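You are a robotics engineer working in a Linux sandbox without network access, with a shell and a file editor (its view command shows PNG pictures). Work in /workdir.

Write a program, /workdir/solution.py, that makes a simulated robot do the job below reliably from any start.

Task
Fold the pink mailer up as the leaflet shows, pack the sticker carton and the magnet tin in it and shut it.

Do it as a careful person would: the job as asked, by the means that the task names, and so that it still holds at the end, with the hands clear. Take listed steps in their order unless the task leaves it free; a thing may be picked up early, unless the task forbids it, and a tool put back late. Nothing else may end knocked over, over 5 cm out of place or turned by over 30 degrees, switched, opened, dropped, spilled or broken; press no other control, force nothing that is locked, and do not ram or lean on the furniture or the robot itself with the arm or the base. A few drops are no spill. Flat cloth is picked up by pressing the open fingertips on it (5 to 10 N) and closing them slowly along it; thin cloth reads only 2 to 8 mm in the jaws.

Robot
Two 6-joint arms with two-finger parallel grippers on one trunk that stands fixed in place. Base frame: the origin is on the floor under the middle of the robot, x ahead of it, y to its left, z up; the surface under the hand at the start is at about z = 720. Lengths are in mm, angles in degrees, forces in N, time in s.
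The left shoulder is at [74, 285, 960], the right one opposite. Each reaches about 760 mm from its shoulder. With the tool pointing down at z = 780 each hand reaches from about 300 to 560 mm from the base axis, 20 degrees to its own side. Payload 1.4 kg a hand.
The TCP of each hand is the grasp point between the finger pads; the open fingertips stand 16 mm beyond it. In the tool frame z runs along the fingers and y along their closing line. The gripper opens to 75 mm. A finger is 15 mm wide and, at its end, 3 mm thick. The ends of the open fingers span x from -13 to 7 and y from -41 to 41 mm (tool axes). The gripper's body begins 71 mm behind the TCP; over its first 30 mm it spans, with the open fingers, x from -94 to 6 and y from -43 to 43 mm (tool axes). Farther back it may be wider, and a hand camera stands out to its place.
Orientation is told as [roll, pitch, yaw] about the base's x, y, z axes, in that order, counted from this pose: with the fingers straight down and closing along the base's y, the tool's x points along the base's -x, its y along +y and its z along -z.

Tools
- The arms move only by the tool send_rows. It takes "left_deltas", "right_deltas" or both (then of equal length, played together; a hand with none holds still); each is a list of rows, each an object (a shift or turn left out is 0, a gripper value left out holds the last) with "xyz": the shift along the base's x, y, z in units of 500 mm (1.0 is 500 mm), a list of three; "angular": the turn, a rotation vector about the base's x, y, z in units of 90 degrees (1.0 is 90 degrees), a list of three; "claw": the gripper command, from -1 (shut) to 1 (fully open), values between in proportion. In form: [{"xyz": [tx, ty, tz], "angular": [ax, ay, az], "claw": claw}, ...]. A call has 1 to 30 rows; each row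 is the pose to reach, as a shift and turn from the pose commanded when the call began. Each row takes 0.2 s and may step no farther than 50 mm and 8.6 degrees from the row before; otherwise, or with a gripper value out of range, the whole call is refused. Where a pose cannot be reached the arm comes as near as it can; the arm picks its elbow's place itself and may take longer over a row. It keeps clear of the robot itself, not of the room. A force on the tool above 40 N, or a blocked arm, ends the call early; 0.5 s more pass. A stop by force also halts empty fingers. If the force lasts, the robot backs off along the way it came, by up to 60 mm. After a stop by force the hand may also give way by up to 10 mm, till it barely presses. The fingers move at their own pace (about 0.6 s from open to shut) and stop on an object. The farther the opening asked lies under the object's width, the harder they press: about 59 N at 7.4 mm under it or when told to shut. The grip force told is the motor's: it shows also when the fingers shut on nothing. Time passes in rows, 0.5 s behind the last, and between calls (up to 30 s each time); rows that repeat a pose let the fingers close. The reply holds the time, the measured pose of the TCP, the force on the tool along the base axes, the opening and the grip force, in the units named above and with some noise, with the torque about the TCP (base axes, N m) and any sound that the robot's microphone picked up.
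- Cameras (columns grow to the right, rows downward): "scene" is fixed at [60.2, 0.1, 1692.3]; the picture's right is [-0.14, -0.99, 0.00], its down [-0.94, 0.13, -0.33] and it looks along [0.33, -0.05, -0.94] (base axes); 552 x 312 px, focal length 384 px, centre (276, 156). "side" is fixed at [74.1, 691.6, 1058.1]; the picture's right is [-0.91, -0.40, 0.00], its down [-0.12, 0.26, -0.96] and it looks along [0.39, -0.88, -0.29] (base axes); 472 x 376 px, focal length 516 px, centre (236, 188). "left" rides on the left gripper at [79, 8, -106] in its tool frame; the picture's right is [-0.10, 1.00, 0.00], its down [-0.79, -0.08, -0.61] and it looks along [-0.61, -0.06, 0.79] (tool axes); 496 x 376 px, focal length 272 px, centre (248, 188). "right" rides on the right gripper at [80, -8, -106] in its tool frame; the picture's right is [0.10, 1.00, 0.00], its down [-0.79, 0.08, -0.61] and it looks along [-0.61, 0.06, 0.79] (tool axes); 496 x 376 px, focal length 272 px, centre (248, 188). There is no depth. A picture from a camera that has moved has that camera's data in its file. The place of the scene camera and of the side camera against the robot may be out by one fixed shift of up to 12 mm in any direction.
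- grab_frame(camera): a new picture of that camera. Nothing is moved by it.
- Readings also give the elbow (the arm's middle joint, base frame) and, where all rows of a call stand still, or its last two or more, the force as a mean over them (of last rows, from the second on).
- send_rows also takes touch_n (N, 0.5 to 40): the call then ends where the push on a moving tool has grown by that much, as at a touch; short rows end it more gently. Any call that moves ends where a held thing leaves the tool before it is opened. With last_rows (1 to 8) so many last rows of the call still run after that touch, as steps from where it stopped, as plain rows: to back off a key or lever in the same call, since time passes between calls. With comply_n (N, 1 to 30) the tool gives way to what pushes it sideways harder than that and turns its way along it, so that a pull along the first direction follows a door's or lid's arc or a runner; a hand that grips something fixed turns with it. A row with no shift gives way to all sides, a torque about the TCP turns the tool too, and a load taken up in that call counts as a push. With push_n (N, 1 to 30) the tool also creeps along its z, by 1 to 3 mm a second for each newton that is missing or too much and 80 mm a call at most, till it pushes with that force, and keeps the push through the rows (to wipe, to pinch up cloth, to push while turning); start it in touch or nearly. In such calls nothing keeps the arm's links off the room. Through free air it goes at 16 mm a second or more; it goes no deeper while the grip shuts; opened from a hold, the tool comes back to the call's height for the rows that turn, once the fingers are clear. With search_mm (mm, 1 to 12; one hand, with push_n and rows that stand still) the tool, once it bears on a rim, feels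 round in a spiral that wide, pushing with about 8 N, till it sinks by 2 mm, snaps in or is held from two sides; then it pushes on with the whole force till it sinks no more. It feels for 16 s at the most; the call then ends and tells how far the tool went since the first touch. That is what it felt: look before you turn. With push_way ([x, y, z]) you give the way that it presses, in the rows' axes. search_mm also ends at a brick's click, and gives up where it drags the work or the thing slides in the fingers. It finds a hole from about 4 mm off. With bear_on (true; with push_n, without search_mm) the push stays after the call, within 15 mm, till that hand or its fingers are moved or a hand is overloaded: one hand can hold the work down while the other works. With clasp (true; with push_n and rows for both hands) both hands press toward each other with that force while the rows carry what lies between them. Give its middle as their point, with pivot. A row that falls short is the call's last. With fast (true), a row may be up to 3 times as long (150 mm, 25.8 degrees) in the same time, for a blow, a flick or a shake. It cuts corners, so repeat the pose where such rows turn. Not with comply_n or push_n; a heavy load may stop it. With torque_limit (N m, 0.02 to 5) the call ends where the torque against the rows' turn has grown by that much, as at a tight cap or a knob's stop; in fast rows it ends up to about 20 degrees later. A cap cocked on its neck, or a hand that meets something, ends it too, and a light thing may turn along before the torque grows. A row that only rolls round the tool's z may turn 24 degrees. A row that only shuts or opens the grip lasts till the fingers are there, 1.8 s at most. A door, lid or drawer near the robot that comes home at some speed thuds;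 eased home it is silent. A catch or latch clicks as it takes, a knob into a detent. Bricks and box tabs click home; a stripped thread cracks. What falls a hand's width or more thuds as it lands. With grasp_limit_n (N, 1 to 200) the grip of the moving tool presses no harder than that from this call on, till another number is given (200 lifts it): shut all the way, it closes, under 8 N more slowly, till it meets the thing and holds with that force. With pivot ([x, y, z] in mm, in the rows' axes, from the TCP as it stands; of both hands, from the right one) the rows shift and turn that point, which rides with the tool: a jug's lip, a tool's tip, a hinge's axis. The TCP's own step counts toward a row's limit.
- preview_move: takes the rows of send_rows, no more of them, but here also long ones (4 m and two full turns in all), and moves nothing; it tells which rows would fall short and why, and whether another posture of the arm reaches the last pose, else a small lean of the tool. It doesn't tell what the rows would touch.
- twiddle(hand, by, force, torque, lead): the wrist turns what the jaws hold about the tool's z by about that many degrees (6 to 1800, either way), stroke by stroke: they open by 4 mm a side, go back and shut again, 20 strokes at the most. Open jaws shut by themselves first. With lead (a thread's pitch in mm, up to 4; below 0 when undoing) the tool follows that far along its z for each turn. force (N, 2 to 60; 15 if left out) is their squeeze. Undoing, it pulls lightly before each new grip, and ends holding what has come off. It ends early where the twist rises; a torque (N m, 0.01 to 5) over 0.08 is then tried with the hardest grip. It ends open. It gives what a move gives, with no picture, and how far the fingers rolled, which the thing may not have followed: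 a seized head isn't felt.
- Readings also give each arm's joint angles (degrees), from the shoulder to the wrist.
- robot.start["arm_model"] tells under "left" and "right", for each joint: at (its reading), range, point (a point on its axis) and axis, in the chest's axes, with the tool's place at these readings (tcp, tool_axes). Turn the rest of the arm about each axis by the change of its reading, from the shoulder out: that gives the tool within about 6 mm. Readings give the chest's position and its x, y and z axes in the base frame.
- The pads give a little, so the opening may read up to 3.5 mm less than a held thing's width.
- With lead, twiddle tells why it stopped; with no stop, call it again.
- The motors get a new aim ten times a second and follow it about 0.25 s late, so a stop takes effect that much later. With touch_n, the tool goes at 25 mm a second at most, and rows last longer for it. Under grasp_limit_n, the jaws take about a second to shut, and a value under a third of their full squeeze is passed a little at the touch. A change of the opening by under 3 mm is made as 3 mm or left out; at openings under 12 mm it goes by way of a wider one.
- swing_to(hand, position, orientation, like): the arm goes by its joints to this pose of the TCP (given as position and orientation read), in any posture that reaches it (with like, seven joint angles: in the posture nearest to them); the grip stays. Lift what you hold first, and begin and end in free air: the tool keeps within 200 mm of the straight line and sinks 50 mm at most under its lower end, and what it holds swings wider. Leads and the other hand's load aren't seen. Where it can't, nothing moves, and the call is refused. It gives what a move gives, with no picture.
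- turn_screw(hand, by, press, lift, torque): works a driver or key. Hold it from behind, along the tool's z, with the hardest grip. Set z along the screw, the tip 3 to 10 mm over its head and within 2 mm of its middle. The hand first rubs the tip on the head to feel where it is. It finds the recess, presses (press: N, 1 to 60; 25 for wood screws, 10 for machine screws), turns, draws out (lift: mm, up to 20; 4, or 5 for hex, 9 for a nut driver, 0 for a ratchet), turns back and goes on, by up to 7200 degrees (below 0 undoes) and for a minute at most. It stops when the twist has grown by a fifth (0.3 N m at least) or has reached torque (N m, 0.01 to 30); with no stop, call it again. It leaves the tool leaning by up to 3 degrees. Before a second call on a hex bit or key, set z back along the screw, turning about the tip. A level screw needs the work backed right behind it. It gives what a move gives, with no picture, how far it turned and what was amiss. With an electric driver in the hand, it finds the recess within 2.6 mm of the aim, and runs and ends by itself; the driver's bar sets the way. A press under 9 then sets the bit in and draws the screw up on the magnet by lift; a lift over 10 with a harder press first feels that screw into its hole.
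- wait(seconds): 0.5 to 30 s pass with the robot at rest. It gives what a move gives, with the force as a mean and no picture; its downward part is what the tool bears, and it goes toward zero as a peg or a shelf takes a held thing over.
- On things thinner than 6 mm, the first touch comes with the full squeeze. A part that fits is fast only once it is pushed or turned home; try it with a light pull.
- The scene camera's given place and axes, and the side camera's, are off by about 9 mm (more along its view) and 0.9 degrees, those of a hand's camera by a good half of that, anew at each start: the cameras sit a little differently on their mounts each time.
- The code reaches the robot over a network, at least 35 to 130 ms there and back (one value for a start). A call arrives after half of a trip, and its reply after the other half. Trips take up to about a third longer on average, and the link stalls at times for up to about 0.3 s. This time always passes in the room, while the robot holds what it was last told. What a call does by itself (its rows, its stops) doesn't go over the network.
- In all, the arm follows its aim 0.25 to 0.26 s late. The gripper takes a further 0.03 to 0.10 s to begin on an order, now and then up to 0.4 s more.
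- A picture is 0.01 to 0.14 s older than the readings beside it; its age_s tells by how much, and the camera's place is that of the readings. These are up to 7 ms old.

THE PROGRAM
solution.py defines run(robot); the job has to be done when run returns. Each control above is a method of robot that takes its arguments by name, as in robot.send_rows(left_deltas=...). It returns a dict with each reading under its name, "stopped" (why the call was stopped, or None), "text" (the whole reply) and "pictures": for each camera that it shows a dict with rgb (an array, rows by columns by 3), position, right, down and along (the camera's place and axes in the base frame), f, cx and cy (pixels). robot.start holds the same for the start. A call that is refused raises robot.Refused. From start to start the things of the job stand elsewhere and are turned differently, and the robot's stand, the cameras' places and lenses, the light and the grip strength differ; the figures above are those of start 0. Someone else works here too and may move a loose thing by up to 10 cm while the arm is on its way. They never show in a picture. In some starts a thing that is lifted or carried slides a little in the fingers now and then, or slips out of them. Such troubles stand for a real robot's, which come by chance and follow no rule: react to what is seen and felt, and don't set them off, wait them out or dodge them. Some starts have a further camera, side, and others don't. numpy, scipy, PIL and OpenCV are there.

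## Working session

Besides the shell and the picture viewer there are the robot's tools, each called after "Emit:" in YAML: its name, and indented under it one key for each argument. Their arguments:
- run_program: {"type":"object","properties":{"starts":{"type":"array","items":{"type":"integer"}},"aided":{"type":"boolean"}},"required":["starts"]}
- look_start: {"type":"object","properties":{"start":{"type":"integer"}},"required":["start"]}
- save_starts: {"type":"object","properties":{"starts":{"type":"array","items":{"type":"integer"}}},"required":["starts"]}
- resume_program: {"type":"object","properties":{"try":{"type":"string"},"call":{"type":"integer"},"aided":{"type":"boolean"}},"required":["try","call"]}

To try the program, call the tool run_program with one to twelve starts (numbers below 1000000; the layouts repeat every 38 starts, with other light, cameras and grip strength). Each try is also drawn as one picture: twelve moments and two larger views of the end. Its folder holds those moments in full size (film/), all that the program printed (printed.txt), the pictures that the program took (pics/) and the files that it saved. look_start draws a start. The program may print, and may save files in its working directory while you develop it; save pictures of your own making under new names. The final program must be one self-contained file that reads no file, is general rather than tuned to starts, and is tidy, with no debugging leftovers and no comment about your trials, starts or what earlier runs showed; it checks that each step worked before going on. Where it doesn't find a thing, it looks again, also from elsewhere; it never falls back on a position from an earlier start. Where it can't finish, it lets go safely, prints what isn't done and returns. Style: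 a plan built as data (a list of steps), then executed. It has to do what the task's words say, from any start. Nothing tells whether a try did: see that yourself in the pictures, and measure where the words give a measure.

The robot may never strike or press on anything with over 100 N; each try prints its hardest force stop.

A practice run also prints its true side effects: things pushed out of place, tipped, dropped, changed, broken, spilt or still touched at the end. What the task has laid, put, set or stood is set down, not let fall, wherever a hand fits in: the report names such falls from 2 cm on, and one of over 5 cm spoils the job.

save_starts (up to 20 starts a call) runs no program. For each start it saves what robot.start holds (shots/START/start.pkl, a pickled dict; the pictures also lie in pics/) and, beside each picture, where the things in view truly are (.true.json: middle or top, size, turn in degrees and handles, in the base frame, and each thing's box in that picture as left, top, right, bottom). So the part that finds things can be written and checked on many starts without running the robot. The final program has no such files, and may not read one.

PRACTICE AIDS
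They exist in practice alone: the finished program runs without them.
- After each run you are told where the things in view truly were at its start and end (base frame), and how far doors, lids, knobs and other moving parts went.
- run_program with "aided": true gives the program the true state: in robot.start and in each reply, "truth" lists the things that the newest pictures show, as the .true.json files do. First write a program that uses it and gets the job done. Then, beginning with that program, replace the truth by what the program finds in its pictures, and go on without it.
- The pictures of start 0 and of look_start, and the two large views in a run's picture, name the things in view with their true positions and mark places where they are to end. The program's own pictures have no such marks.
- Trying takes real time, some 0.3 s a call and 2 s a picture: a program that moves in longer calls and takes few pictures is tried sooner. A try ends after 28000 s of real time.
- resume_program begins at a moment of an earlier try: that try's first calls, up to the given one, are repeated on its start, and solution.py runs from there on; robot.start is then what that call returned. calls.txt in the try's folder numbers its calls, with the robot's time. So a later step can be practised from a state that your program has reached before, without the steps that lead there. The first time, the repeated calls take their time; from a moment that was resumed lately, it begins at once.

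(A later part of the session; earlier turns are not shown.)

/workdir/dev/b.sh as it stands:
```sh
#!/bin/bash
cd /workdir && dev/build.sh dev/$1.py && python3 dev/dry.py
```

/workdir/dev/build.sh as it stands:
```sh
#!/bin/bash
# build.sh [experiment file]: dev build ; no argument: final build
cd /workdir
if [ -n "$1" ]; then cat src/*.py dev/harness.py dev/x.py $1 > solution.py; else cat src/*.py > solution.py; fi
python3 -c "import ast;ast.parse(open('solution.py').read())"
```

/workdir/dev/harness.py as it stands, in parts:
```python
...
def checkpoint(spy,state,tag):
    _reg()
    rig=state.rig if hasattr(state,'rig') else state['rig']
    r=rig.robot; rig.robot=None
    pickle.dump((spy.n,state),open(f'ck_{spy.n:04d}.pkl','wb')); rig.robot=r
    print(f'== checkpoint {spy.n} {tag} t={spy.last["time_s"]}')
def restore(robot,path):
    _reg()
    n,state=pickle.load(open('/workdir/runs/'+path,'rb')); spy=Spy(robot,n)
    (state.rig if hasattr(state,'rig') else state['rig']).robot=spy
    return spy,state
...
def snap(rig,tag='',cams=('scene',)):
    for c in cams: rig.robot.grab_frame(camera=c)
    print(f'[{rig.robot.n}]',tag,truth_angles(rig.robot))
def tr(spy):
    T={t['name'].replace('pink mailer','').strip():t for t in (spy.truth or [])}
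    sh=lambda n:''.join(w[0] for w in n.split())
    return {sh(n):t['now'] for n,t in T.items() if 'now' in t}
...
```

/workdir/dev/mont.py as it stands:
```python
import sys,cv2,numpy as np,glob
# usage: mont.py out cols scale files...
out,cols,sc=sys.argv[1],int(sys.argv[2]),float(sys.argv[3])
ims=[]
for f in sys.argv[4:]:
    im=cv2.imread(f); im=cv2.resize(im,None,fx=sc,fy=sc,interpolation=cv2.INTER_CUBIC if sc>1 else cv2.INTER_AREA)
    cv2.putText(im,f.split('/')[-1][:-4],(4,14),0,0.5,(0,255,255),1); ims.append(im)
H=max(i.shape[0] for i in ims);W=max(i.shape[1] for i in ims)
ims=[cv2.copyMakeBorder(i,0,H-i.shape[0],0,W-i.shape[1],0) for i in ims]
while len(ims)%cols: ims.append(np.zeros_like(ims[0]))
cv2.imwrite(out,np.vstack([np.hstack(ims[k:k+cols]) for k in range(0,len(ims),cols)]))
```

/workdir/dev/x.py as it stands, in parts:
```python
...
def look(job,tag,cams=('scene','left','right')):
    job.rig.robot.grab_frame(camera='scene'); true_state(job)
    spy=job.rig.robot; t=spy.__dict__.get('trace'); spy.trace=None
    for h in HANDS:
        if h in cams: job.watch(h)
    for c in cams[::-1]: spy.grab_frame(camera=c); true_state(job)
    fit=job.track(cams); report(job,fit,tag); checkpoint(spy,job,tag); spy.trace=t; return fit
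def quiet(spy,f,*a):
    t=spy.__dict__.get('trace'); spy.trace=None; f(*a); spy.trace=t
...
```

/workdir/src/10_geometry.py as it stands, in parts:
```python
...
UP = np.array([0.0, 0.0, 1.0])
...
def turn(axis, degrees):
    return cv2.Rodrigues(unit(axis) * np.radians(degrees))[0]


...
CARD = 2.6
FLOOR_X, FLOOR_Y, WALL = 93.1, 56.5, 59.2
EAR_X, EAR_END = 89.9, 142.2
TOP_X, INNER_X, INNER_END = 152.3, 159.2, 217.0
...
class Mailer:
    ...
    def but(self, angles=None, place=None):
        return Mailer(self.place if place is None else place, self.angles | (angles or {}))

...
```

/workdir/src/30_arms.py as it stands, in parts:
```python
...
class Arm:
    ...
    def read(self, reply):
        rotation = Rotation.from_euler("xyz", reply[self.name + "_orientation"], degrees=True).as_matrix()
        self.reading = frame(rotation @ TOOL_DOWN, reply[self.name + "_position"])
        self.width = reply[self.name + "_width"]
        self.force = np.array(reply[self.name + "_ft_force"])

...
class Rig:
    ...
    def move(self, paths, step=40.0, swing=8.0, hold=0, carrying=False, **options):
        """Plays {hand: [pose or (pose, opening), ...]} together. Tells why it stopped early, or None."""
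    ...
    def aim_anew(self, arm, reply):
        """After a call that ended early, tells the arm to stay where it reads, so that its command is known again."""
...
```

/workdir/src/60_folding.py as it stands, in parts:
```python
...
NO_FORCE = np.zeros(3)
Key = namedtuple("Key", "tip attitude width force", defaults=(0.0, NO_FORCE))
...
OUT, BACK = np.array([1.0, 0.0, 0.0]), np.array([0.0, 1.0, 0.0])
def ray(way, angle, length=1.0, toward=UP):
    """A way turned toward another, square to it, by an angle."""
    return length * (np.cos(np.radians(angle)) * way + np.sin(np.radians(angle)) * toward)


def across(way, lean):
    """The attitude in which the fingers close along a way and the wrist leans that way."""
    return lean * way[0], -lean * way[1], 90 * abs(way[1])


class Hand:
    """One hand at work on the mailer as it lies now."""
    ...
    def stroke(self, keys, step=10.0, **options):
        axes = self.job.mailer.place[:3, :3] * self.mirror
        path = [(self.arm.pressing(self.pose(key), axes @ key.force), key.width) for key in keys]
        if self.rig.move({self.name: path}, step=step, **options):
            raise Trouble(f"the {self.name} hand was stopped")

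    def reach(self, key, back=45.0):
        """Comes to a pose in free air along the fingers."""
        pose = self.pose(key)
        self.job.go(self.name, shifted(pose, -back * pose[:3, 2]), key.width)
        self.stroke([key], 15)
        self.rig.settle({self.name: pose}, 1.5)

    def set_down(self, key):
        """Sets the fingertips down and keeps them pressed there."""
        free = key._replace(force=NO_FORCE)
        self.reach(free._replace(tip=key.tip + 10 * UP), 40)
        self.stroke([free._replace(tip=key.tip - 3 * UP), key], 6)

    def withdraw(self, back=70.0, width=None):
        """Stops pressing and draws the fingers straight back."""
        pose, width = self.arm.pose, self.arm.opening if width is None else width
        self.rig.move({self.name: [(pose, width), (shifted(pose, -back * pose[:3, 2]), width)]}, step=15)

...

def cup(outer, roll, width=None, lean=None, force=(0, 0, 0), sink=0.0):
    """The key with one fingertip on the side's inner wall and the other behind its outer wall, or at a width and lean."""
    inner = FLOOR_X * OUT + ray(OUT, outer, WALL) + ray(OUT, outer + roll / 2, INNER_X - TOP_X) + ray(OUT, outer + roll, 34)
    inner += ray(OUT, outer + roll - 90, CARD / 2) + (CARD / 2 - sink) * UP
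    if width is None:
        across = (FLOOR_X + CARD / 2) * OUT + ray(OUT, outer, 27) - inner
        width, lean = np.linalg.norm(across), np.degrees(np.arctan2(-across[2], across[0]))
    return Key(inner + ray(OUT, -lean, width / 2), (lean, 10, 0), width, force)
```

```bash
cd /workdir; python3 - <<'E'
import re
s=open('src/60_folding.py').read()
s=s.replace('''    def reach(self, key, back=45.0):''','''    def follow(self, keys, most=6.0):
        """Goes through some poses one by one, each time with the force that the last one took."""
        for key in keys:
            force = self.push
            self.stroke([key._replace(force=key.force + force * min(1, most / (np.linalg.norm(force) + 1e-6)))])

    def reach(self, key, back=45.0):''')
i=s.index('def cup(')
s=s[:i]+'''def hold_ear(job, holder):
    """Takes a back ear, stands the back wall upright with it and presses the mailer down."""
    angle, crease = job.mailer.angles[f"{holder.name} back ear"], FLOOR_Y * BACK + CARD / 2 * UP

    def key(wall, width, force=NO_FORCE, lean=0.0):
        tip = turn(OUT, wall - 90) @ (EAR_X * OUT + ray(OUT, angle, 34, -BACK) + CARD / 2 * UP)
        return Key(crease + tip, (lean, wall - 70, 90 - angle), width, force)

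    wall = min(job.mailer.angles["back"], 86)
    holder.reach(key(wall, 26), 70)
    holder.stroke([key(wall, 0.5)], hold=3)
    holder.stroke([key(90, 0.5, -3 * UP), key(90, 0.5, -18 * UP, -3)], 6, swing=4)
    job.mailer = job.mailer.but({"back": 90.0})


def cup(outer, roll, width=None, lean=None, force=NO_FORCE, radius=34.0):
    """The key with one fingertip on the side's inner wall and the other behind its outer wall, or at a width and lean."""
    inner = FLOOR_X * OUT + ray(OUT, outer, WALL) + ray(OUT, outer + roll / 2, INNER_X - TOP_X) + ray(OUT, outer + roll, radius)
    inner += ray(OUT, outer + roll - 90, CARD / 2) + CARD / 2 * UP
    if width is None:
        span = (FLOOR_X + CARD / 2) * OUT + ray(OUT, outer, 27) - inner
        width, lean = np.linalg.norm(span), np.degrees(np.arctan2(-span[2], span[0]))
    return Key(inner + ray(OUT, -lean, width / 2), (lean, 12, 0), width, force)


def peel(hand, crease, way, length):
    """Raises the edge of a flat flap by the friction of the shut fingertips."""
    attitude = across(way, 8)
    hand.set_down(Key(crease + (length + 11) * way, attitude, 0, -5 * UP))
    edge = crease + (length + 2.5) * way
    hand.stroke([Key(edge, attitude, 0, force) for force in (-3 * way - 5 * UP, -7 * way - 5 * UP, -6 * way)], 7)
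    hand.stroke([Key(crease + ray(way, angle, length + 2.5), attitude, 0, ray(way, angle, -5.5) + ray(way, angle + 90, 0.8))
                 for angle in (5, 10, 18, 28)], 7)
'''
open('src/60_folding.py','w').write(s)
E
cat > dev/e21.py <<'E'
def run(robot):
    spy,job=restore(robot,'044_start19/ck_0246.pkl'); rig=job.rig; snap(rig); spy.trace=job
    L,R=Hand(job,'left'),Hand(job,'right')
    hold_ear(job,L); look(job,'held',('scene','right'))
    peel(R,156*OUT,OUT,61)
    R.stroke([cup(12,25,0,30,-2*OUT,48)])
    R.follow([cup(25,30,0,50),cup(50,35,0,52),cup(68,40,30,55),cup(80,50,55,55),cup(85,65,62,55),cup(86,80),cup(87,95),cup(87,110)])
    snap(rig,'',('side','scene')); checkpoint(spy,job,'half')
    R.follow([cup(88,125),cup(90,140),cup(90,155),cup(90,168)])
    R.stroke([cup(90,180,0.5,0)],hold=3); snap(rig,'',('side','scene')); checkpoint(spy,job,'squeezed')
    R.stroke([cup(90,180)._replace(width=30)],hold=2); R.withdraw(70)
    look(job,'side',('scene','right'))
E
dev/b.sh e21
```

```text
dry ok t=34 []
```

Emit:
resume_program:
  try: "044_start19"
  call: 246
  aided: true

```text
start 19: the program ran to its end; ended at 430 s after 46 calls; force stops 0; side effects: order box left back ear is still touched; order box lid is still touched; picture: runs/045_start19/film.png
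truly, at the start (base frame, mm): pink mailer middle [436.0, -38.0, 721.0], turned -84.0 degrees; sticker carton middle [576.0, 327.0, 728.0], turned -65.0 degrees; pink mailer inside top [440.0, -37.0, 723.0], turned -84.0 degrees; magnet tin middle [585.0, -243.0, 728.0], turned -157.0 degrees; pink mailer left front ear middle [339.0, 67.0, 721.0], turned to -0.0 degrees (shut 90.0, open 0.0); pink mailer left inner wall middle [415.0, 149.0, 721.0], turned to 0.0 degrees (shut 90.0, open 0.0); pink mailer left wall top middle [418.0, 117.0, 721.0], turned to 0.0 degrees (shut 90.0, open 0.0); pink mailer left outer wall middle [422.0, 85.0, 721.0], turned to -0.0 degrees (shut 90.0, open 0.0); pink mailer front wall middle [351.0, -47.0, 721.0], turned to -0.0 degrees (shut 90.0, open 0.0); pink mailer left back ear middle [507.0, 86.0, 721.0], turned to 0.0 degrees (shut 90.0, open 0.0); pink mailer back wall middle [521.0, -28.0, 721.0], turned to -0.0 degrees (shut 90.0, open 0.0); pink mailer left lid wing middle [594.0, 85.0, 721.0], turned to 0.0 degrees (shut 90.0, open 0.0); pink mailer right front ear middle [365.0, -161.0, 721.0], turned to 0.0 degrees (shut 90.0, open 0.0); pink mailer right outer wall middle [450.0, -160.0, 721.0], turned to -0.0 degrees (shut 90.0, open 0.0); pink mailer right inner wall middle [457.0, -225.0, 721.0], turned to 0.0 degrees (shut 90.0, open 0.0); pink mailer lid middle [605.0, -19.0, 721.0], turned to 0.0 degrees (shut 90.0, open 0.0)
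truly, at the end (base frame, mm): pink mailer middle [420.0, 7.0, 722.0], turned -96.0 degrees; sticker carton middle [576.0, 327.0, 728.0], turned -65.0 degrees; pink mailer inside top [424.0, 7.0, 723.0], turned -96.0 degrees; magnet tin middle [585.0, -243.0, 728.0], turned -157.0 degrees; pink mailer left back ear middle [462.0, 92.0, 751.0], turned to 91.6 degrees (shut 90.0, open 0.0); pink mailer left outer wall middle [432.0, 129.0, 722.0], turned to 0.2 degrees (shut 90.0, open 0.0); pink mailer left front ear middle [395.0, 100.0, 751.0], turned to 88.5 degrees (shut 90.0, open 0.0); pink mailer left wall top middle [435.0, 162.0, 722.0], turned to 0.1 degrees (shut 90.0, open 0.0); pink mailer back wall middle [478.0, 1.0, 751.0], turned to 86.9 degrees (shut 90.0, open 0.0); pink mailer left inner wall middle [439.0, 194.0, 722.0], turned to -0.0 degrees (shut 90.0, open 0.0); pink mailer left lid wing middle [522.0, 101.0, 826.0], turned to -0.3 degrees (shut 90.0, open 0.0); pink mailer front wall middle [362.0, 13.0, 751.0], turned to 86.0 degrees (shut 90.0, open 0.0); pink mailer right inner wall middle [409.0, -100.0, 792.0], turned to 33.1 degrees (shut 90.0, open 0.0); pink mailer lid middle [511.0, -2.0, 825.0], turned to -32.4 degrees (shut 90.0, open 0.0); pink mailer right wall top middle [407.0, -122.0, 770.0], turned to 55.8 degrees (shut 90.0, open 0.0); pink mailer right lid wing middle [501.0, -105.0, 826.0], turned to 0.0 degrees (shut 90.0, open 0.0)
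truly, parts that move: pink mailer left front ear turns from 90 (shut) to 0 (open) degrees: -0 at the start, -43.2 to 172 on the way, 88.5 at the end; pink mailer left inner wall turns from 90 (shut) to 0 (open) degrees: 0 at the start, 0 to 0 on the way, -0 at the end; pink mailer left wall top turns from 90 (shut) to 0 (open) degrees: 0 at the start, 0 to 0.1 on the way, 0.1 at the end; pink mailer left outer wall turns from 90 (shut) to 0 (open) degrees: -0 at the start, -0.1 to 0.2 on the way, 0.2 at the end; pink mailer front wall turns from 90 (shut) to 0 (open) degrees: -0 at the start, -0 to 94.6 on the way, 86 at the end; pink mailer left back ear turns from 90 (shut) to 0 (open) degrees: 0 at the start, -36.4 to 154.6 on the way, 91.6 at the end; pink mailer back wall turns from 90 (shut) to 0 (open) degrees: -0 at the start, -0 to 149.3 on the way, 86.9 at the end; pink mailer left lid wing turns from 90 (shut) to 0 (open) degrees: 0 at the start, -0.3 to 0.1 on the way, -0.3 at the end
[247]  box [426.0, 2.0, 721.0] yaw -87.0 tilt 0 fw=84 lbe=81 lfe=89 liw=-0 llw=0 low=0 lwt=0 rbe=81 rfe=90 rlw=0 row=0 rwt=1
  249 l(-94,26,17.2) w26 F(-0,-0,-0) | lbe=81 lfe=89 bw=68 fw=84 l=-31 rfe=90 rbe=81 x=426 y=2 yaw=-87 tilt=2
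  252 l(-93,27,16.1) w2 F(-0,-0,-0) | lbe=86 x=419 y=6 yaw=-93
  253 l(-90,24,-0.6) w2 F(-2,-0,-15) | lbe=90 bw=86 yaw=-95 tilt=0
[258] held seen [420.2   4.6] -94.6 front=84 back=87 lid=-32 tuck=16 lo=-1 lt=1 lfe=90 lbe=90 lw=0 rt=1 rfe=89 rbe=81 share 0.84 n 341
     true box [420.0, 6.0, 722.0] yaw -95.0 tilt 0 bw=86 fw=84 lbe=90 lfe=88 l=-31 rbe=81 rfe=90
== checkpoint 258 held t=392.4
  260 r(229,-1,12.3) w0 F(-0,0,-1) | 
  264 r(229,-1,-3.2) w0 F(0,-0,-3) | 
  265 r(214,-1,-1.8) w0 F(-5,0,1) | x=421
  266 r(210,-1,24.5) w0 F(-4,-0,1) | riw=7 rwt=8 row=6
  267 r(204,-0,41.0) w0 F(-4,0,-0) | riw=11 rwt=12 row=10
  268 r(167,-3,62.0) w0 F(-2,0,0) | rwt=22 row=28
  269 r(136,-3,85.1) w0 F(-1,1,1) | rwt=18 row=53 rbe=84
  270 r(115,3,88.5) w30 F(-3,0,-1) | row=71 rbe=87
  271 r(94,1,75.6) w55 F(-2,0,-2) | row=87 rbe=89
  272 r(83,0,64.7) w62 F(-3,1,-3) | rwt=27 riw=15 row=90
  273 r(75,1,56.6) w60 F(-3,1,-4) | rwt=42
  274 r(74,1,44.3) w54 F(-0,-0,-2) | rwt=71
  275 r(77,0,40.5) w47 F(1,-0,-2) | rwt=86
[277]  box [421.0, 6.0, 721.0] yaw -95.0 tilt 0 bw=87 lbe=91 lfe=88 liw=-0 low=0 lwt=0 rbe=90 rfe=90 riw=15 rlw=0 row=90 rwt=86
== checkpoint 277 half t=416.9
  278 r(78,0,39.3) w41 F(0,0,-4) | rwt=92 riw=19
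  279 r(79,0,36.3) w30 F(-0,0,-5) | rwt=98 riw=32 fw=86
  280 r(82,0,26.8) w25 F(1,0,-4) | riw=57
  281 r(85,0,27.3) w19 F(2,-0,-2) | riw=62
  282 r(82,-1,28.9) w18 F(1,1,-0) | 
[284]  box [420.0, 7.0, 722.0] yaw -95.0 tilt 0 bw=87 fw=86 lbe=91 lfe=88 liw=-0 low=0 lwt=0 rbe=89 rfe=89 riw=64 row=89 rwt=97
== checkpoint 284 squeezed t=423.3
  285 r(81,1,32.4) w30 F(1,1,-2) | rwt=95 riw=52 row=88
  286 r(82,-14,97.4) w30 F(0,-0,2) | riw=33 rwt=56 row=51 rbe=84
[292] side seen [423.    4.3] -95.7 front=86 back=86 lid=-34 tuck=17 lo=0 lt=1 lfe=95 lbe=92 lw=2 ro=50 rt=58 ri=34 rfe=86 rbe=84 share 0.80 n 324
     true box [420.0, 7.0, 722.0] yaw -96.0 tilt 0 bw=87 fw=86 lbe=92 lfe=88 l=-32 riw=33 rwt=56
== checkpoint 292 side t=428.9
```

```bash
cd /workdir
cat > dev/e22.py <<'E'
def run(robot):
    spy,job=restore(robot,'045_start19/ck_0277.pkl'); rig=job.rig; snap(rig); spy.trace=job
    L,R=Hand(job,'left'),Hand(job,'right')
    R.follow([cup(88,125),cup(90,140),cup(90,152)])
    def low(w,z,f=0): return Key(np.array([FLOOR_X+CARD/2-w/2,0,z]),(0,12,0),w,-f*UP)
    R.stroke([low(32,22,5)]); R.stroke([low(32,12,5)]); R.stroke([low(32,5,5)])
    R.stroke([low(24,5,1)],hold=1); R.stroke([low(16,5,0)],hold=1)
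    R.stroke([low(9,5)._replace(width=0.5)],hold=3); snap(rig,'',('side','scene')); checkpoint(spy,job,'squeezed')
    R.stroke([low(9,5)._replace(width=24)],hold=2); R.withdraw(70)
    look(job,'side',('scene','right'))
E
dev/b.sh e22
```

```text
dry ok t=13 []
```

Emit:
resume_program:
  try: "045_start19"
  call: 277
  aided: true

```text
start 19: the program ran to its end; ended at 438 s after 24 calls; force stops 0; side effects: order box left back ear is still touched; picture: runs/046_start19/film.png
truly, at the start (base frame, mm): pink mailer middle [436.0, -38.0, 721.0], turned -84.0 degrees; sticker carton middle [576.0, 327.0, 728.0], turned -65.0 degrees; pink mailer inside top [440.0, -37.0, 723.0], turned -84.0 degrees; magnet tin middle [585.0, -243.0, 728.0], turned -157.0 degrees; pink mailer left front ear middle [339.0, 67.0, 721.0], turned to -0.0 degrees (shut 90.0, open 0.0); pink mailer left inner wall middle [415.0, 149.0, 721.0], turned to 0.0 degrees (shut 90.0, open 0.0); pink mailer left wall top middle [418.0, 117.0, 721.0], turned to 0.0 degrees (shut 90.0, open 0.0); pink mailer left outer wall middle [422.0, 85.0, 721.0], turned to -0.0 degrees (shut 90.0, open 0.0); pink mailer front wall middle [351.0, -47.0, 721.0], turned to -0.0 degrees (shut 90.0, open 0.0); pink mailer left back ear middle [507.0, 86.0, 721.0], turned to 0.0 degrees (shut 90.0, open 0.0); pink mailer back wall middle [521.0, -28.0, 721.0], turned to -0.0 degrees (shut 90.0, open 0.0); pink mailer left lid wing middle [594.0, 85.0, 721.0], turned to 0.0 degrees (shut 90.0, open 0.0); pink mailer right front ear middle [365.0, -161.0, 721.0], turned to 0.0 degrees (shut 90.0, open 0.0); pink mailer right outer wall middle [450.0, -160.0, 721.0], turned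 to -0.0 degrees (shut 90.0, open 0.0); pink mailer right inner wall middle [457.0, -225.0, 721.0], turned to 0.0 degrees (shut 90.0, open 0.0); pink mailer lid middle [605.0, -19.0, 721.0], turned to 0.0 degrees (shut 90.0, open 0.0)
truly, at the end (base frame, mm): pink mailer middle [424.0, 7.0, 722.0], turned -96.0 degrees; sticker carton middle [576.0, 327.0, 728.0], turned -65.0 degrees; pink mailer inside top [428.0, 6.0, 724.0], turned -96.0 degrees; magnet tin middle [585.0, -243.0, 728.0], turned -157.0 degrees; pink mailer left back ear middle [466.0, 90.0, 752.0], turned to 93.6 degrees (shut 90.0, open 0.0); pink mailer left outer wall middle [437.0, 129.0, 723.0], turned to 0.2 degrees (shut 90.0, open 0.0); pink mailer left front ear middle [400.0, 100.0, 753.0], turned to 88.4 degrees (shut 90.0, open 0.0); pink mailer left wall top middle [441.0, 161.0, 724.0], turned to 0.1 degrees (shut 90.0, open 0.0); pink mailer back wall middle [481.0, 0.0, 752.0], turned to 87.3 degrees (shut 90.0, open 0.0); pink mailer left inner wall middle [444.0, 194.0, 724.0], turned to -0.0 degrees (shut 90.0, open 0.0); pink mailer left lid wing middle [526.0, 99.0, 828.0], turned to -0.3 degrees (shut 90.0, open 0.0); pink mailer front wall middle [365.0, 13.0, 751.0], turned to 86.0 degrees (shut 90.0, open 0.0); pink mailer lid middle [514.0, -4.0, 826.0], turned to -32.5 degrees (shut 90.0, open 0.0); pink mailer right wall top middle [414.0, -84.0, 782.0], turned to 69.6 degrees (shut 90.0, open 0.0); pink mailer right lid wing middle [503.0, -107.0, 826.0], turned to 0.0 degrees (shut 90.0, open 0.0); pink mailer right front ear middle [380.0, -80.0, 751.0], turned to 89.5 degrees (shut 90.0, open 0.0)
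truly, parts that move: pink mailer left front ear turns from 90 (shut) to 0 (open) degrees: -0 at the start, -0 to 88.7 on the way, 88.4 at the end; pink mailer left inner wall turns from 90 (shut) to 0 (open) degrees: 0 at the start, 0 to 0 on the way, -0 at the end; pink mailer left wall top turns from 90 (shut) to 0 (open) degrees: 0 at the start, 0 to 0.1 on the way, 0.1 at the end; pink mailer left outer wall turns from 90 (shut) to 0 (open) degrees: -0 at the start, -0 to 0.2 on the way, 0.2 at the end; pink mailer front wall turns from 90 (shut) to 0 (open) degrees: -0 at the start, -0 to 86 on the way, 86 at the end; pink mailer left back ear turns from 90 (shut) to 0 (open) degrees: 0 at the start, 0 to 93.9 on the way, 93.6 at the end; pink mailer back wall turns from 90 (shut) to 0 (open) degrees: -0 at the start, -0 to 87.5 on the way, 87.3 at the end; pink mailer left lid wing turns from 90 (shut) to 0 (open) degrees: 0 at the start, -0.3 to 0.1 on the way, -0.3 at the end
[278]  box [421.0, 6.0, 721.0] yaw -95.0 tilt 0 bw=87 lbe=91 lfe=88 liw=-0 low=0 lwt=0 rbe=90 rfe=90 riw=15 rlw=0 row=90 rwt=86
  279 r(78,0,40.2) w41 F(-0,0,-4) | rwt=92 lbe=91 row=90 riw=18 rfe=90 rbe=90 lfe=88 bw=87 x=421 y=6 yaw=-95
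  280 r(79,1,34.0) w33 F(0,0,-5) | rwt=98 riw=36 fw=86
  281 r(81,1,30.1) w26 F(0,0,-4) | riw=51
  282 r(77,-1,18.8) w32 F(1,-0,-3) | riw=53
  283 r(77,-2,8.6) w32 F(1,-0,-3) | riw=58
  284 r(78,-3,1.0) w32 F(1,-0,-3) | riw=60
   [285] stopped: stopped in row 3 (right hand): the held thing left the tool; the commanded pose is now the measured one
  286 r(80,-2,1.9) w22 F(0,-0,0) | riw=85 lbe=93 rwt=82 x=423
  287 r(82,-1,2.1) w22 F(1,0,1) | 
   [288] stopped: stopped in row 2 (right hand): the held thing left the tool; the commanded pose is now the measured one
  289 r(86,-3,2.1) w16 F(-0,-0,0) | riw=106 rwt=70 yaw=-97
  290 r(87,-2,3.6) w16 F(0,0,1) | 
  291 r(88,-1,3.2) w8 F(0,0,0) | riw=110
[293]  box [424.0, 7.0, 722.0] yaw -96.0 tilt 0 bw=87 fw=86 lbe=94 lfe=88 liw=-0 low=0 lwt=0 rbe=90 rfe=90 riw=110 row=90 rwt=70
== checkpoint 293 squeezed t=431.8
  294 r(89,-2,3.1) w24 F(0,0,1) | 
  295 r(91,-17,66.4) w24 F(0,-0,2) | 
[301] side seen [423.    6.5] -96.2 front=86 back=85 lid=-30 tuck=14 lo=0 lt=-0 lfe=98 lbe=94 lw=-2 ro=89 rt=70 ri=109 rfe=91 rbe=89 share 0.79 n 347
     true box [424.0, 7.0, 722.0] yaw -96.0 tilt 0 bw=87 fw=86 lbe=94 lfe=88 l=-32 rfe=90 rwt=70
== checkpoint 301 side t=437.5
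```

```bash
cd /workdir; ls runs/046_start19/pics | tr '\n' ' '; f=$(ls runs/046_start19/pics/*_right.png | tail -1); g=$(ls runs/046_start19/pics/*_side.png | tail -1); python3 dev/mont.py v/a.png 2 1.5 $f $g; tail -28 runs/046_start19/calls.txt | cut -c1-150 | head -16
```

```text
323_scene.json 323_scene.png 324_scene.json 324_scene.png 338_side.json 338_side.png 339_scene.json 339_scene.png 342_scene.json 342_scene.png 344_right.json 344_right.png 345_scene.json 345_scene.png 346_scene.json 346_scene.png 347_right.json 347_right.png 274 415.9 s send_rows
275 416.9 s send_rows
276 417.0 s grab_frame
277 417.2 s grab_frame
278 417.3 s grab_frame
279 418.4 s send_rows
280 419.9 s send_rows
281 421.3 s send_rows
282 422.3 s send_rows
283 423.2 s send_rows
284 424.0 s send_rows
285 425.4 s send_rows
286 426.2 s swing_to
287 427.1 s send_rows
288 428.6 s send_rows
289 429.5 s swing_to
```

View /workdir/v/a.png

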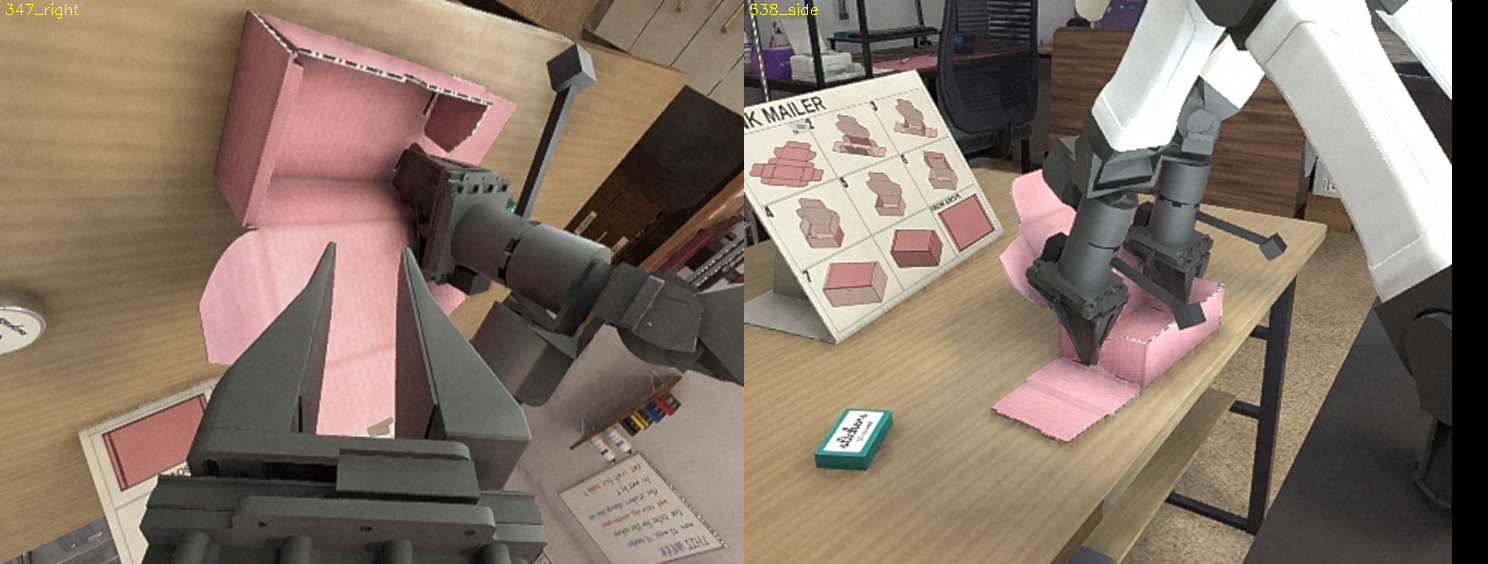

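```bash
cd /workdir
cat > dev/e23.py <<'E'
def run(robot):
    spy,job=restore(robot,'046_start19/ck_0301.pkl'); rig=job.rig; snap(rig); spy.trace=job
    L,R=Hand(job,'left'),Hand(job,'right')
    k=Key(np.array([89.5,0,64]),(0,12,0),0,-8*UP)
    R.set_down(k); R.stroke([k._replace(force=-16*UP)]); R.stroke([k._replace(force=-26*UP)]);  R.withdraw(40); snap(rig,'',('right','scene'))
    L.stroke([Key(L.tip,(0,20,9),26)],hold=2); L.withdraw(80); look(job,'pressed')
    quiet(spy,hold_floor,R)
    peel(L,156*OUT,OUT,61)
    L.stroke([cup(12,25,0,30,-2*OUT,48)])
    L.follow([cup(25,30,0,50),cup(50,35,0,52),cup(68,40,30,55),cup(80,50,55,55),cup(85,65,62,55),cup(86,80),cup(87,95),cup(87,110)])
    L.follow([cup(88,125),cup(90,140),cup(90,152)])
    def low(w,z,f=0): return Key(np.array([FLOOR_X+CARD/2-w/2,0,z]),(0,12,0),w,-f*UP)
    L.stroke([low(32,22,5),low(32,7,5)])
    L.stroke([low(24,6,1),low(16,6,0),low(9,6)._replace(width=0.5)],hold=3); snap(rig,'',('side','scene'))
    L.stroke([low(9,5)._replace(width=24)],hold=2); L.withdraw(70); R.withdraw(80)
    look(job,'side')
E
dev/b.sh e23
```

```text
dry ok t=55 []
```

Emit:
resume_program:
  try: "046_start19"
  call: 301
  aided: true

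```text
start 19: the program crashed; ended at 472 s after 26 calls; force stops 0; side effects: order box is still touched; picture: runs/047_start19/film.png
truly, at the start (base frame, mm): pink mailer middle [436.0, -38.0, 721.0], turned -84.0 degrees; sticker carton middle [576.0, 327.0, 728.0], turned -65.0 degrees; pink mailer inside top [440.0, -37.0, 723.0], turned -84.0 degrees; magnet tin middle [585.0, -243.0, 728.0], turned -157.0 degrees; pink mailer left front ear middle [339.0, 67.0, 721.0], turned to -0.0 degrees (shut 90.0, open 0.0); pink mailer left inner wall middle [415.0, 149.0, 721.0], turned to 0.0 degrees (shut 90.0, open 0.0); pink mailer left wall top middle [418.0, 117.0, 721.0], turned to 0.0 degrees (shut 90.0, open 0.0); pink mailer left outer wall middle [422.0, 85.0, 721.0], turned to -0.0 degrees (shut 90.0, open 0.0); pink mailer front wall middle [351.0, -47.0, 721.0], turned to -0.0 degrees (shut 90.0, open 0.0); pink mailer left back ear middle [507.0, 86.0, 721.0], turned to 0.0 degrees (shut 90.0, open 0.0); pink mailer back wall middle [521.0, -28.0, 721.0], turned to -0.0 degrees (shut 90.0, open 0.0); pink mailer left lid wing middle [594.0, 85.0, 721.0], turned to 0.0 degrees (shut 90.0, open 0.0); pink mailer right front ear middle [365.0, -161.0, 721.0], turned to 0.0 degrees (shut 90.0, open 0.0); pink mailer right outer wall middle [450.0, -160.0, 721.0], turned to -0.0 degrees (shut 90.0, open 0.0); pink mailer right inner wall middle [457.0, -225.0, 721.0], turned to 0.0 degrees (shut 90.0, open 0.0); pink mailer lid middle [605.0, -19.0, 721.0], turned to 0.0 degrees (shut 90.0, open 0.0)
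truly, at the end (base frame, mm): pink mailer middle [465.0, -6.0, 721.0], turned -115.0 degrees; sticker carton middle [576.0, 327.0, 728.0], turned -65.0 degrees; pink mailer inside top [468.0, -7.0, 723.0], turned -115.0 degrees; magnet tin middle [585.0, -243.0, 728.0], turned -157.0 degrees; pink mailer right front ear middle [396.0, -73.0, 751.0], turned to 89.5 degrees (shut 90.0, open 0.0); pink mailer right inner wall middle [428.0, -83.0, 754.0], turned to 107.9 degrees (shut 90.0, open 0.0); pink mailer right outer wall middle [424.0, -90.0, 751.0], turned to 89.7 degrees (shut 90.0, open 0.0); pink mailer front wall middle [412.0, 19.0, 751.0], turned to 86.0 degrees (shut 90.0, open 0.0); pink mailer right wall top middle [426.0, -87.0, 782.0], turned to 69.7 degrees (shut 90.0, open 0.0); pink mailer right back ear middle [456.0, -101.0, 751.0], turned to 89.5 degrees (shut 90.0, open 0.0); pink mailer back wall middle [517.0, -31.0, 751.0], turned to 86.7 degrees (shut 90.0, open 0.0); pink mailer left front ear middle [473.0, 91.0, 751.0], turned to 88.4 degrees (shut 90.0, open 0.0); pink mailer lid middle [547.0, -45.0, 825.0], turned to -32.2 degrees (shut 90.0, open 0.0); pink mailer left back ear middle [535.0, 65.0, 751.0], turned to 80.7 degrees (shut 90.0, open 0.0); pink mailer right lid wing middle [503.0, -139.0, 826.0], turned to 0.0 degrees (shut 90.0, open 0.0); pink mailer left outer wall middle [517.0, 105.0, 721.0], turned to -0.0 degrees (shut 90.0, open 0.0)
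truly, parts that move: pink mailer left front ear turns from 90 (shut) to 0 (open) degrees: -0 at the start, -0 to 88.5 on the way, 88.4 at the end; pink mailer left inner wall turns from 90 (shut) to 0 (open) degrees: 0 at the start, 0 to 0 on the way, -0 at the end; pink mailer left wall top turns from 90 (shut) to 0 (open) degrees: 0 at the start, 0 to 0.1 on the way, 0.1 at the end; pink mailer left outer wall turns from 90 (shut) to 0 (open) degrees: -0 at the start, -0 to 0.2 on the way, -0 at the end; pink mailer front wall turns from 90 (shut) to 0 (open) degrees: -0 at the start, -0 to 86 on the way, 86 at the end; pink mailer left back ear turns from 90 (shut) to 0 (open) degrees: 0 at the start, 0 to 93.9 on the way, 80.7 at the end; pink mailer back wall turns from 90 (shut) to 0 (open) degrees: -0 at the start, -0 to 87.5 on the way, 86.7 at the end; pink mailer left lid wing turns from 90 (shut) to 0 (open) degrees: 0 at the start, -0.3 to 0 on the way, -0.3 at the end
[302]  box [424.0, 7.0, 722.0] yaw -96.0 tilt 0 bw=87 fw=86 lbe=94 lfe=88 liw=-0 llw=-0 low=0 lwt=0 l=-32 rfe=90 rlw=0 rwt=70
  304 r(87,-1,77.3) w0 F(0,0,-1) | lbe=94 rwt=70 lfe=88 riw=109 row=90 rfe=90 rbe=90 bw=87 x=424 y=6 yaw=-96
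  307 r(90,-1,62.0) w0 F(0,-0,-7) | 
  308 r(90,-1,61.4) w0 F(0,-0,-15) | 
  309 r(92,-4,58.9) w0 F(0,-0,-24) | 
  310 r(92,-13,94.6) w0 F(0,-0,2) | 
[312]  box [424.0, 6.0, 722.0] yaw -96.0 tilt 1 bw=87 lbe=94 lfe=88 liw=-0 low=0 lwt=0 rbe=90 rfe=90 riw=108 rlw=0 row=90 rwt=70
  313 l(-66,84,45.2) w26 F(-3,-2,-7) | lbe=81 l=-32 x=443 y=-5 yaw=-105
  314 l(-53,112,159.9) w26 F(-5,-8,-1) | tf=13 fw=86 x=465 yaw=-115
[323] pressed seen [460.5  -6.6] -114.9 front=88 back=88 lid=-33 tuck=11 lo=-0 lt=-0 lfe=88 lbe=81 lw=-2 ro=90 rt=70 ri=108 rfe=89 rbe=90 share 0.74 n 523
     true box [465.0, -6.0, 722.0] yaw -115.0 tilt 0 bw=87 fw=86 lfe=88 l=-32 rbe=90 rfe=90 riw=108 row=90 rwt=70 tf=13
== checkpoint 323 pressed t=460.8
Traceback (most recent call last):
  File "solution.py", line 1240, in run
    peel(L,156*OUT,OUT,61)
    ~~~~^^^^^^^^^^^^^^^^^^
  File "solution.py", line 1112, in peel
    hand.set_down(Key(crease + (length + 11) * way, attitude, 0, -5 * UP))
    ~~~~~~~~~~~~~^^^^^^^^^^^^^^^^^^^^^^^^^^^^^^^^^^^^^^^^^^^^^^^^^^^^^^^^^
  File "solution.py", line 975, in set_down
    self.reach(free._replace(tip=key.tip + 10 * UP), 40)
    ~~~~~~~~~~^^^^^^^^^^^^^^^^^^^^^^^^^^^^^^^^^^^^^^^^^^
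  File "solution.py", line 968, in reach
    self.job.go(self.name, shifted(pose, -back * pose[:3, 2]), key.width)
    ~~~~~~~~~~~^^^^^^^^^^^^^^^^^^^^^^^^^^^^^^^^^^^^^^^^^^^^^^^^^^^^^^^^^^
  File "solution.py", line 1231, in _qg
    t=self.rig.robot.__dict__.get('trace'); self.rig.robot.trace=None; _go(self,*a,**k); self.rig.robot.trace=t
                                                                       ~~~^^^^^^^^^^^^^
  File "solution.py", line 874, in go
    raise Trouble(f"the {hand} hand cannot reach")
<run_path>.Trouble: the left hand cannot reach
```

```bash
cd /workdir; ls runs/047_start19/pics | tr '\n' ' '; python3 - <<'E'
import cv2,glob
f=sorted(glob.glob('runs/047_start19/pics/*_left.png'))[-1]
im=cv2.imread(f); cv2.imwrite('v/a.png',cv2.resize(im,None,fx=2.5,fy=2.5,interpolation=cv2.INTER_CUBIC))
E
```

```text
349_right.json 349_right.png 350_scene.json 350_scene.png 359_right.json 359_right.png 360_scene.json 360_scene.png 363_scene.json 363_scene.png 366_right.json 366_right.png 367_left.json 367_left.png 368_scene.json 368_scene.png 369_scene.json 369_scene.png 370_left.json 370_left.png 371_right.json 371_right.png 
```

View /workdir/v/a.png

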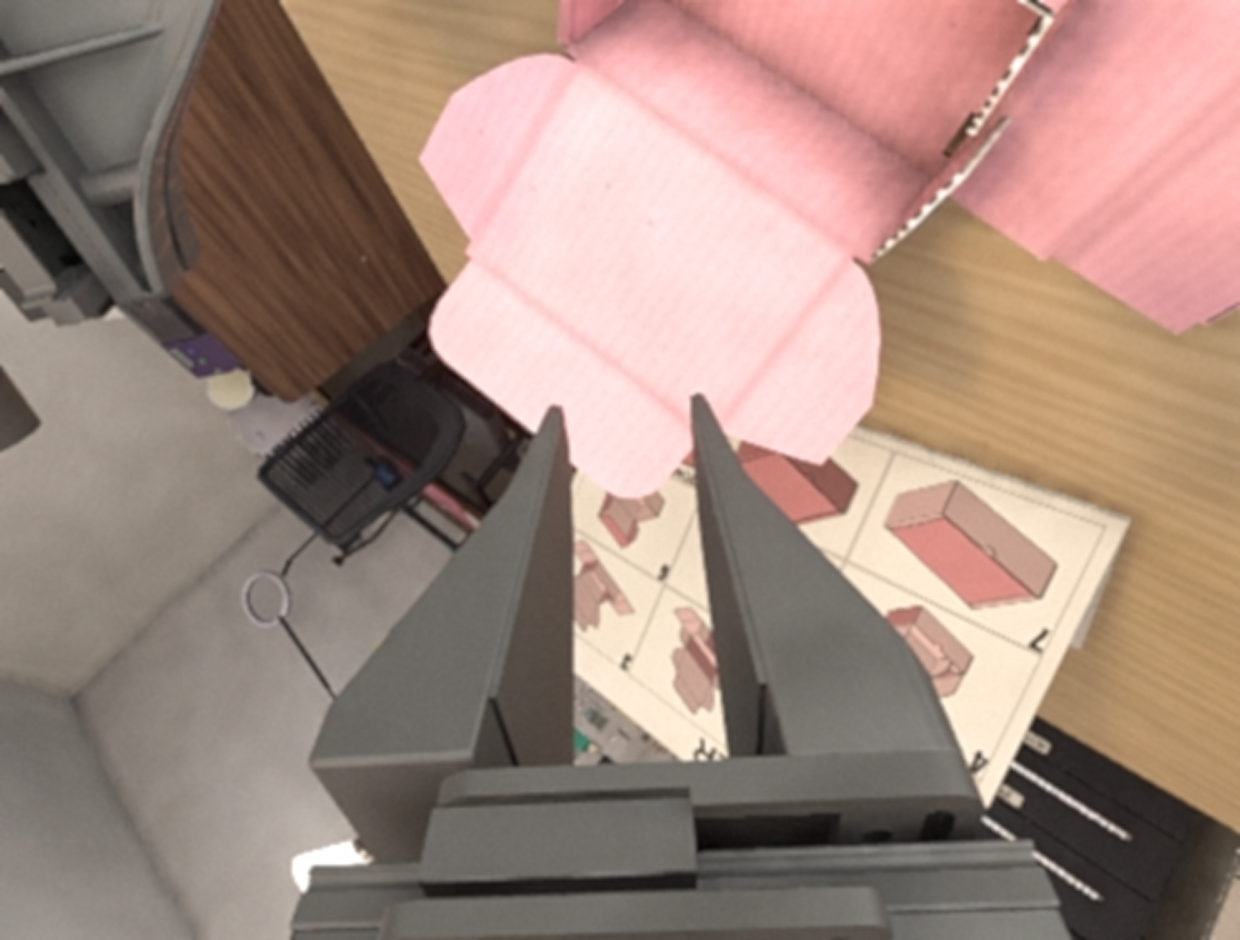

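```bash
cd /workdir; cat > dev/e24.py <<'E'
def run(robot):
    spy,job=restore(robot,'045_start19/ck_0277.pkl'); rig=job.rig; snap(rig)
    L,R=Hand(job,'left'),Hand(job,'right')
    def p(tag):
        t=tr(spy); print(spy.n,tag,'L',L.tip,'R',R.tip,'w',R.arm.width,'F',R.push,{k:round(t.get(k,0),1) for k in('row','rwt','riw')})
    R.follow([cup(88,125),cup(90,140),cup(90,152)])
    def low(w,z,f=0,lean=0): return Key(np.array([FLOOR_X+CARD/2-w/2,0,z]),(lean,12,0),w,-f*UP)
    R.stroke([low(32,22,5),low(32,9,4)]); p('low')
    rig.aim_anew(R.arm,spy.last); p('swing')
    R.stroke([low(32,9,2)]); p('back')
    R.stroke([low(20,9,0)._replace(width=32)]); p('shift')
    rig.move({'right':[(R.arm.aim,0.5)]},hold=3); p('shut')
    R.stroke([low(9,9)._replace(width=0.5)]); p('centred')
    checkpoint(spy,job,'sq')
    R.stroke([low(9,9,6)._replace(width=0.5)]); p('down6')
    R.stroke([low(9,9,15)._replace(width=0.5)]); p('down15')
    R.stroke([low(9,9,15,-8)._replace(width=0.5)]); p('lean-8')
    R.stroke([low(9,9,5,-4)._replace(width=16)],hold=2); p('open')
    R.stroke([low(9,9,0)._replace(width=24)],hold=2); p('open')
    R.withdraw(70)
    k=Key(np.array([20,0,70]),(-25,0,-90),75)
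    look(job,'side',('scene','right')); p('end')
E
dev/b.sh e24
```

```text
[278]  
282 low L [113.4 -41.4 -43.5] R [84.6 -7.8 -1.3] w 32.0 F [0. 0. 0.] {'row': 0, 'rwt': 0, 'riw': 0}

Traceback (most recent call last):
  File "/workdir/dev/dry.py", line 43, in <module>
    with contextlib.redirect_stdout(out): g['run'](mock)
                                          ~~~~~~~~^^^^^^
  File "solution.py", line 1241, in run
    rig.aim_anew(R.arm,spy.last); p('swing')
    ~~~~~~~~~~~~^^^^^^^^^^^^^^^^
  File "solution.py", line 664, in aim_anew
    self.take(self.robot.swing_to(hand=arm.name, position=reply[arm.name + "_position"],
              ^^^^^^^^^^^^^^^^^^^
  File "solution.py", line 1125, in __getattr__
    f=getattr(s._r,name)
AttributeError: 'Mock' object has no attribute 'swing_to'
```

Emit:
resume_program:
  try: "045_start19"
  call: 277
  aided: true

```text
start 19: the program crashed; ended at 434 s after 14 calls; force stops 0; side effects: order box is still touched; order box left back ear is still touched; order box right side is still touched; order box right inner is still touched; picture: runs/048_start19/film.png
truly, at the start (base frame, mm): pink mailer middle [436.0, -38.0, 721.0], turned -84.0 degrees; sticker carton middle [576.0, 327.0, 728.0], turned -65.0 degrees; pink mailer inside top [440.0, -37.0, 723.0], turned -84.0 degrees; magnet tin middle [585.0, -243.0, 728.0], turned -157.0 degrees; pink mailer left front ear middle [339.0, 67.0, 721.0], turned to -0.0 degrees (shut 90.0, open 0.0); pink mailer left inner wall middle [415.0, 149.0, 721.0], turned to 0.0 degrees (shut 90.0, open 0.0); pink mailer left wall top middle [418.0, 117.0, 721.0], turned to 0.0 degrees (shut 90.0, open 0.0); pink mailer left outer wall middle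 [422.0, 85.0, 721.0], turned to -0.0 degrees (shut 90.0, open 0.0); pink mailer front wall middle [351.0, -47.0, 721.0], turned to -0.0 degrees (shut 90.0, open 0.0); pink mailer left back ear middle [507.0, 86.0, 721.0], turned to 0.0 degrees (shut 90.0, open 0.0); pink mailer back wall middle [521.0, -28.0, 721.0], turned to -0.0 degrees (shut 90.0, open 0.0); pink mailer left lid wing middle [594.0, 85.0, 721.0], turned to 0.0 degrees (shut 90.0, open 0.0); pink mailer right front ear middle [365.0, -161.0, 721.0], turned to 0.0 degrees (shut 90.0, open 0.0); pink mailer right outer wall middle [450.0, -160.0, 721.0], turned to -0.0 degrees (shut 90.0, open 0.0); pink mailer right inner wall middle [457.0, -225.0, 721.0], turned to 0.0 degrees (shut 90.0, open 0.0); pink mailer lid middle [605.0, -19.0, 721.0], turned to 0.0 degrees (shut 90.0, open 0.0)
truly, at the end (base frame, mm): pink mailer middle [425.0, 9.0, 722.0], turned -95.0 degrees; sticker carton middle [576.0, 327.0, 728.0], turned -65.0 degrees; pink mailer inside top [429.0, 9.0, 724.0], turned -95.0 degrees; magnet tin middle [585.0, -243.0, 728.0], turned -157.0 degrees; pink mailer right outer wall middle [416.0, -84.0, 752.0], turned to 90.4 degrees (shut 90.0, open 0.0); pink mailer right inner wall middle [417.0, -77.0, 754.0], turned to 107.1 degrees (shut 90.0, open 0.0); pink mailer left back ear middle [466.0, 94.0, 751.0], turned to 92.5 degrees (shut 90.0, open 0.0); pink mailer right front ear middle [383.0, -77.0, 752.0], turned to 89.9 degrees (shut 90.0, open 0.0); pink mailer right wall top middle [417.0, -80.0, 782.0], turned to 73.1 degrees (shut 90.0, open 0.0); pink mailer right back ear middle [449.0, -84.0, 751.0], turned to 89.9 degrees (shut 90.0, open 0.0); pink mailer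 left outer wall middle [436.0, 132.0, 722.0], turned to 0.2 degrees (shut 90.0, open 0.0); pink mailer left front ear middle [400.0, 102.0, 752.0], turned to 88.5 degrees (shut 90.0, open 0.0); pink mailer left wall top middle [440.0, 164.0, 723.0], turned to 0.1 degrees (shut 90.0, open 0.0); pink mailer back wall middle [482.0, 4.0, 752.0], turned to 87.7 degrees (shut 90.0, open 0.0); pink mailer left inner wall middle [443.0, 196.0, 723.0], turned to -0.0 degrees (shut 90.0, open 0.0); pink mailer front wall middle [367.0, 15.0, 752.0], turned to 86.1 degrees (shut 90.0, open 0.0)
truly, parts that move: pink mailer left front ear turns from 90 (shut) to 0 (open) degrees: -0 at the start, -0 to 88.5 on the way, 88.5 at the end; pink mailer left inner wall turns from 90 (shut) to 0 (open) degrees: 0 at the start, 0 to 0 on the way, -0 at the end; pink mailer left wall top turns from 90 (shut) to 0 (open) degrees: 0 at the start, 0 to 0.1 on the way, 0.1 at the end; pink mailer left outer wall turns from 90 (shut) to 0 (open) degrees: -0 at the start, -0 to 0.2 on the way, 0.2 at the end; pink mailer front wall turns from 90 (shut) to 0 (open) degrees: -0 at the start, -0 to 86.1 on the way, 86.1 at the end; pink mailer left back ear turns from 90 (shut) to 0 (open) degrees: 0 at the start, 0 to 92.5 on the way, 92.5 at the end; pink mailer back wall turns from 90 (shut) to 0 (open) degrees: -0 at the start, -0 to 87.7 on the way, 87.7 at the end; pink mailer left lid wing turns from 90 (shut) to 0 (open) degrees: 0 at the start, 0 to 0 on the way, 0 at the end
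[278]  box [421.0, 6.0, 721.0] yaw -95.0 tilt 0 bw=87 lbe=91 lfe=88 liw=-0 low=0 lwt=0 rbe=90 rfe=90 riw=15 rlw=0 row=90 rwt=86
282 low L [90.8 17.8 -0.3] R [76.7 -2.6  6.5] w 31.8 F [ 0.7  0.2 -2.5] {'row': 88.9, 'rwt': 97.9, 'riw': 59.5}
283 swing L [90.8 17.8 -0.3] R [75.7 -2.6  7.2] w 32.2 F [ 0.1  0.1 -0.3] {'row': 88.9, 'rwt': 97.7, 'riw': 58.9}
284 back L [90.8 17.8 -0.3] R [77.1 -2.   6.6] w 31.8 F [ 0.6  0.2 -1. ] {'row': 88.9, 'rwt': 97.8, 'riw': 59.0}
285 shift L [90.7 17.8 -0.4] R [78.3 -0.8  7.1] w 31.8 F [ 1.1 -0.   1.3] {'row': 88.9, 'rwt': 97.8, 'riw': 59.0}
286 shut L [91.  18.2 -0.5] R [86.5 -2.7  7. ] w 8.1 F [0.  0.3 0.5] {'row': 90.0, 'rwt': 70.5, 'riw': 109.6}
287 centred L [91.  18.2 -0.5] R [88.1 -1.8  6.9] w 8.1 F [0.5 0.3 0.6] {'row': 90.0, 'rwt': 70.3, 'riw': 109.9}
== checkpoint 287 sq t=428.6
288 down6 L [90.9 18.2 -0.5] R [88.5 -2.3  6.2] w 8.5 F [ 0.6  0.1 -4.7] {'row': 90.0, 'rwt': 70.2, 'riw': 110.0}
289 down15 L [90.9 18.2 -0.6] R [89.5 -2.6  5.5] w 8.5 F [  0.5  -0.1 -13.4] {'row': 90.0, 'rwt': 70.2, 'riw': 109.9}
   [290] stopped: stopped in row 2 (right hand): the arm was blocked; the commanded pose is now the measured one
Traceback (most recent call last):
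  File "solution.py", line 1249, in run
    R.stroke([low(9,9,15,-8)._replace(width=0.5)]); p('lean-8')
    ~~~~~~~~^^^^^^^^^^^^^^^^^^^^^^^^^^^^^^^^^^^^^^
  File "solution.py", line 957, in stroke
    raise Trouble(f"the {self.name} hand was stopped")
<run_path>.Trouble: the right hand was stopped
```

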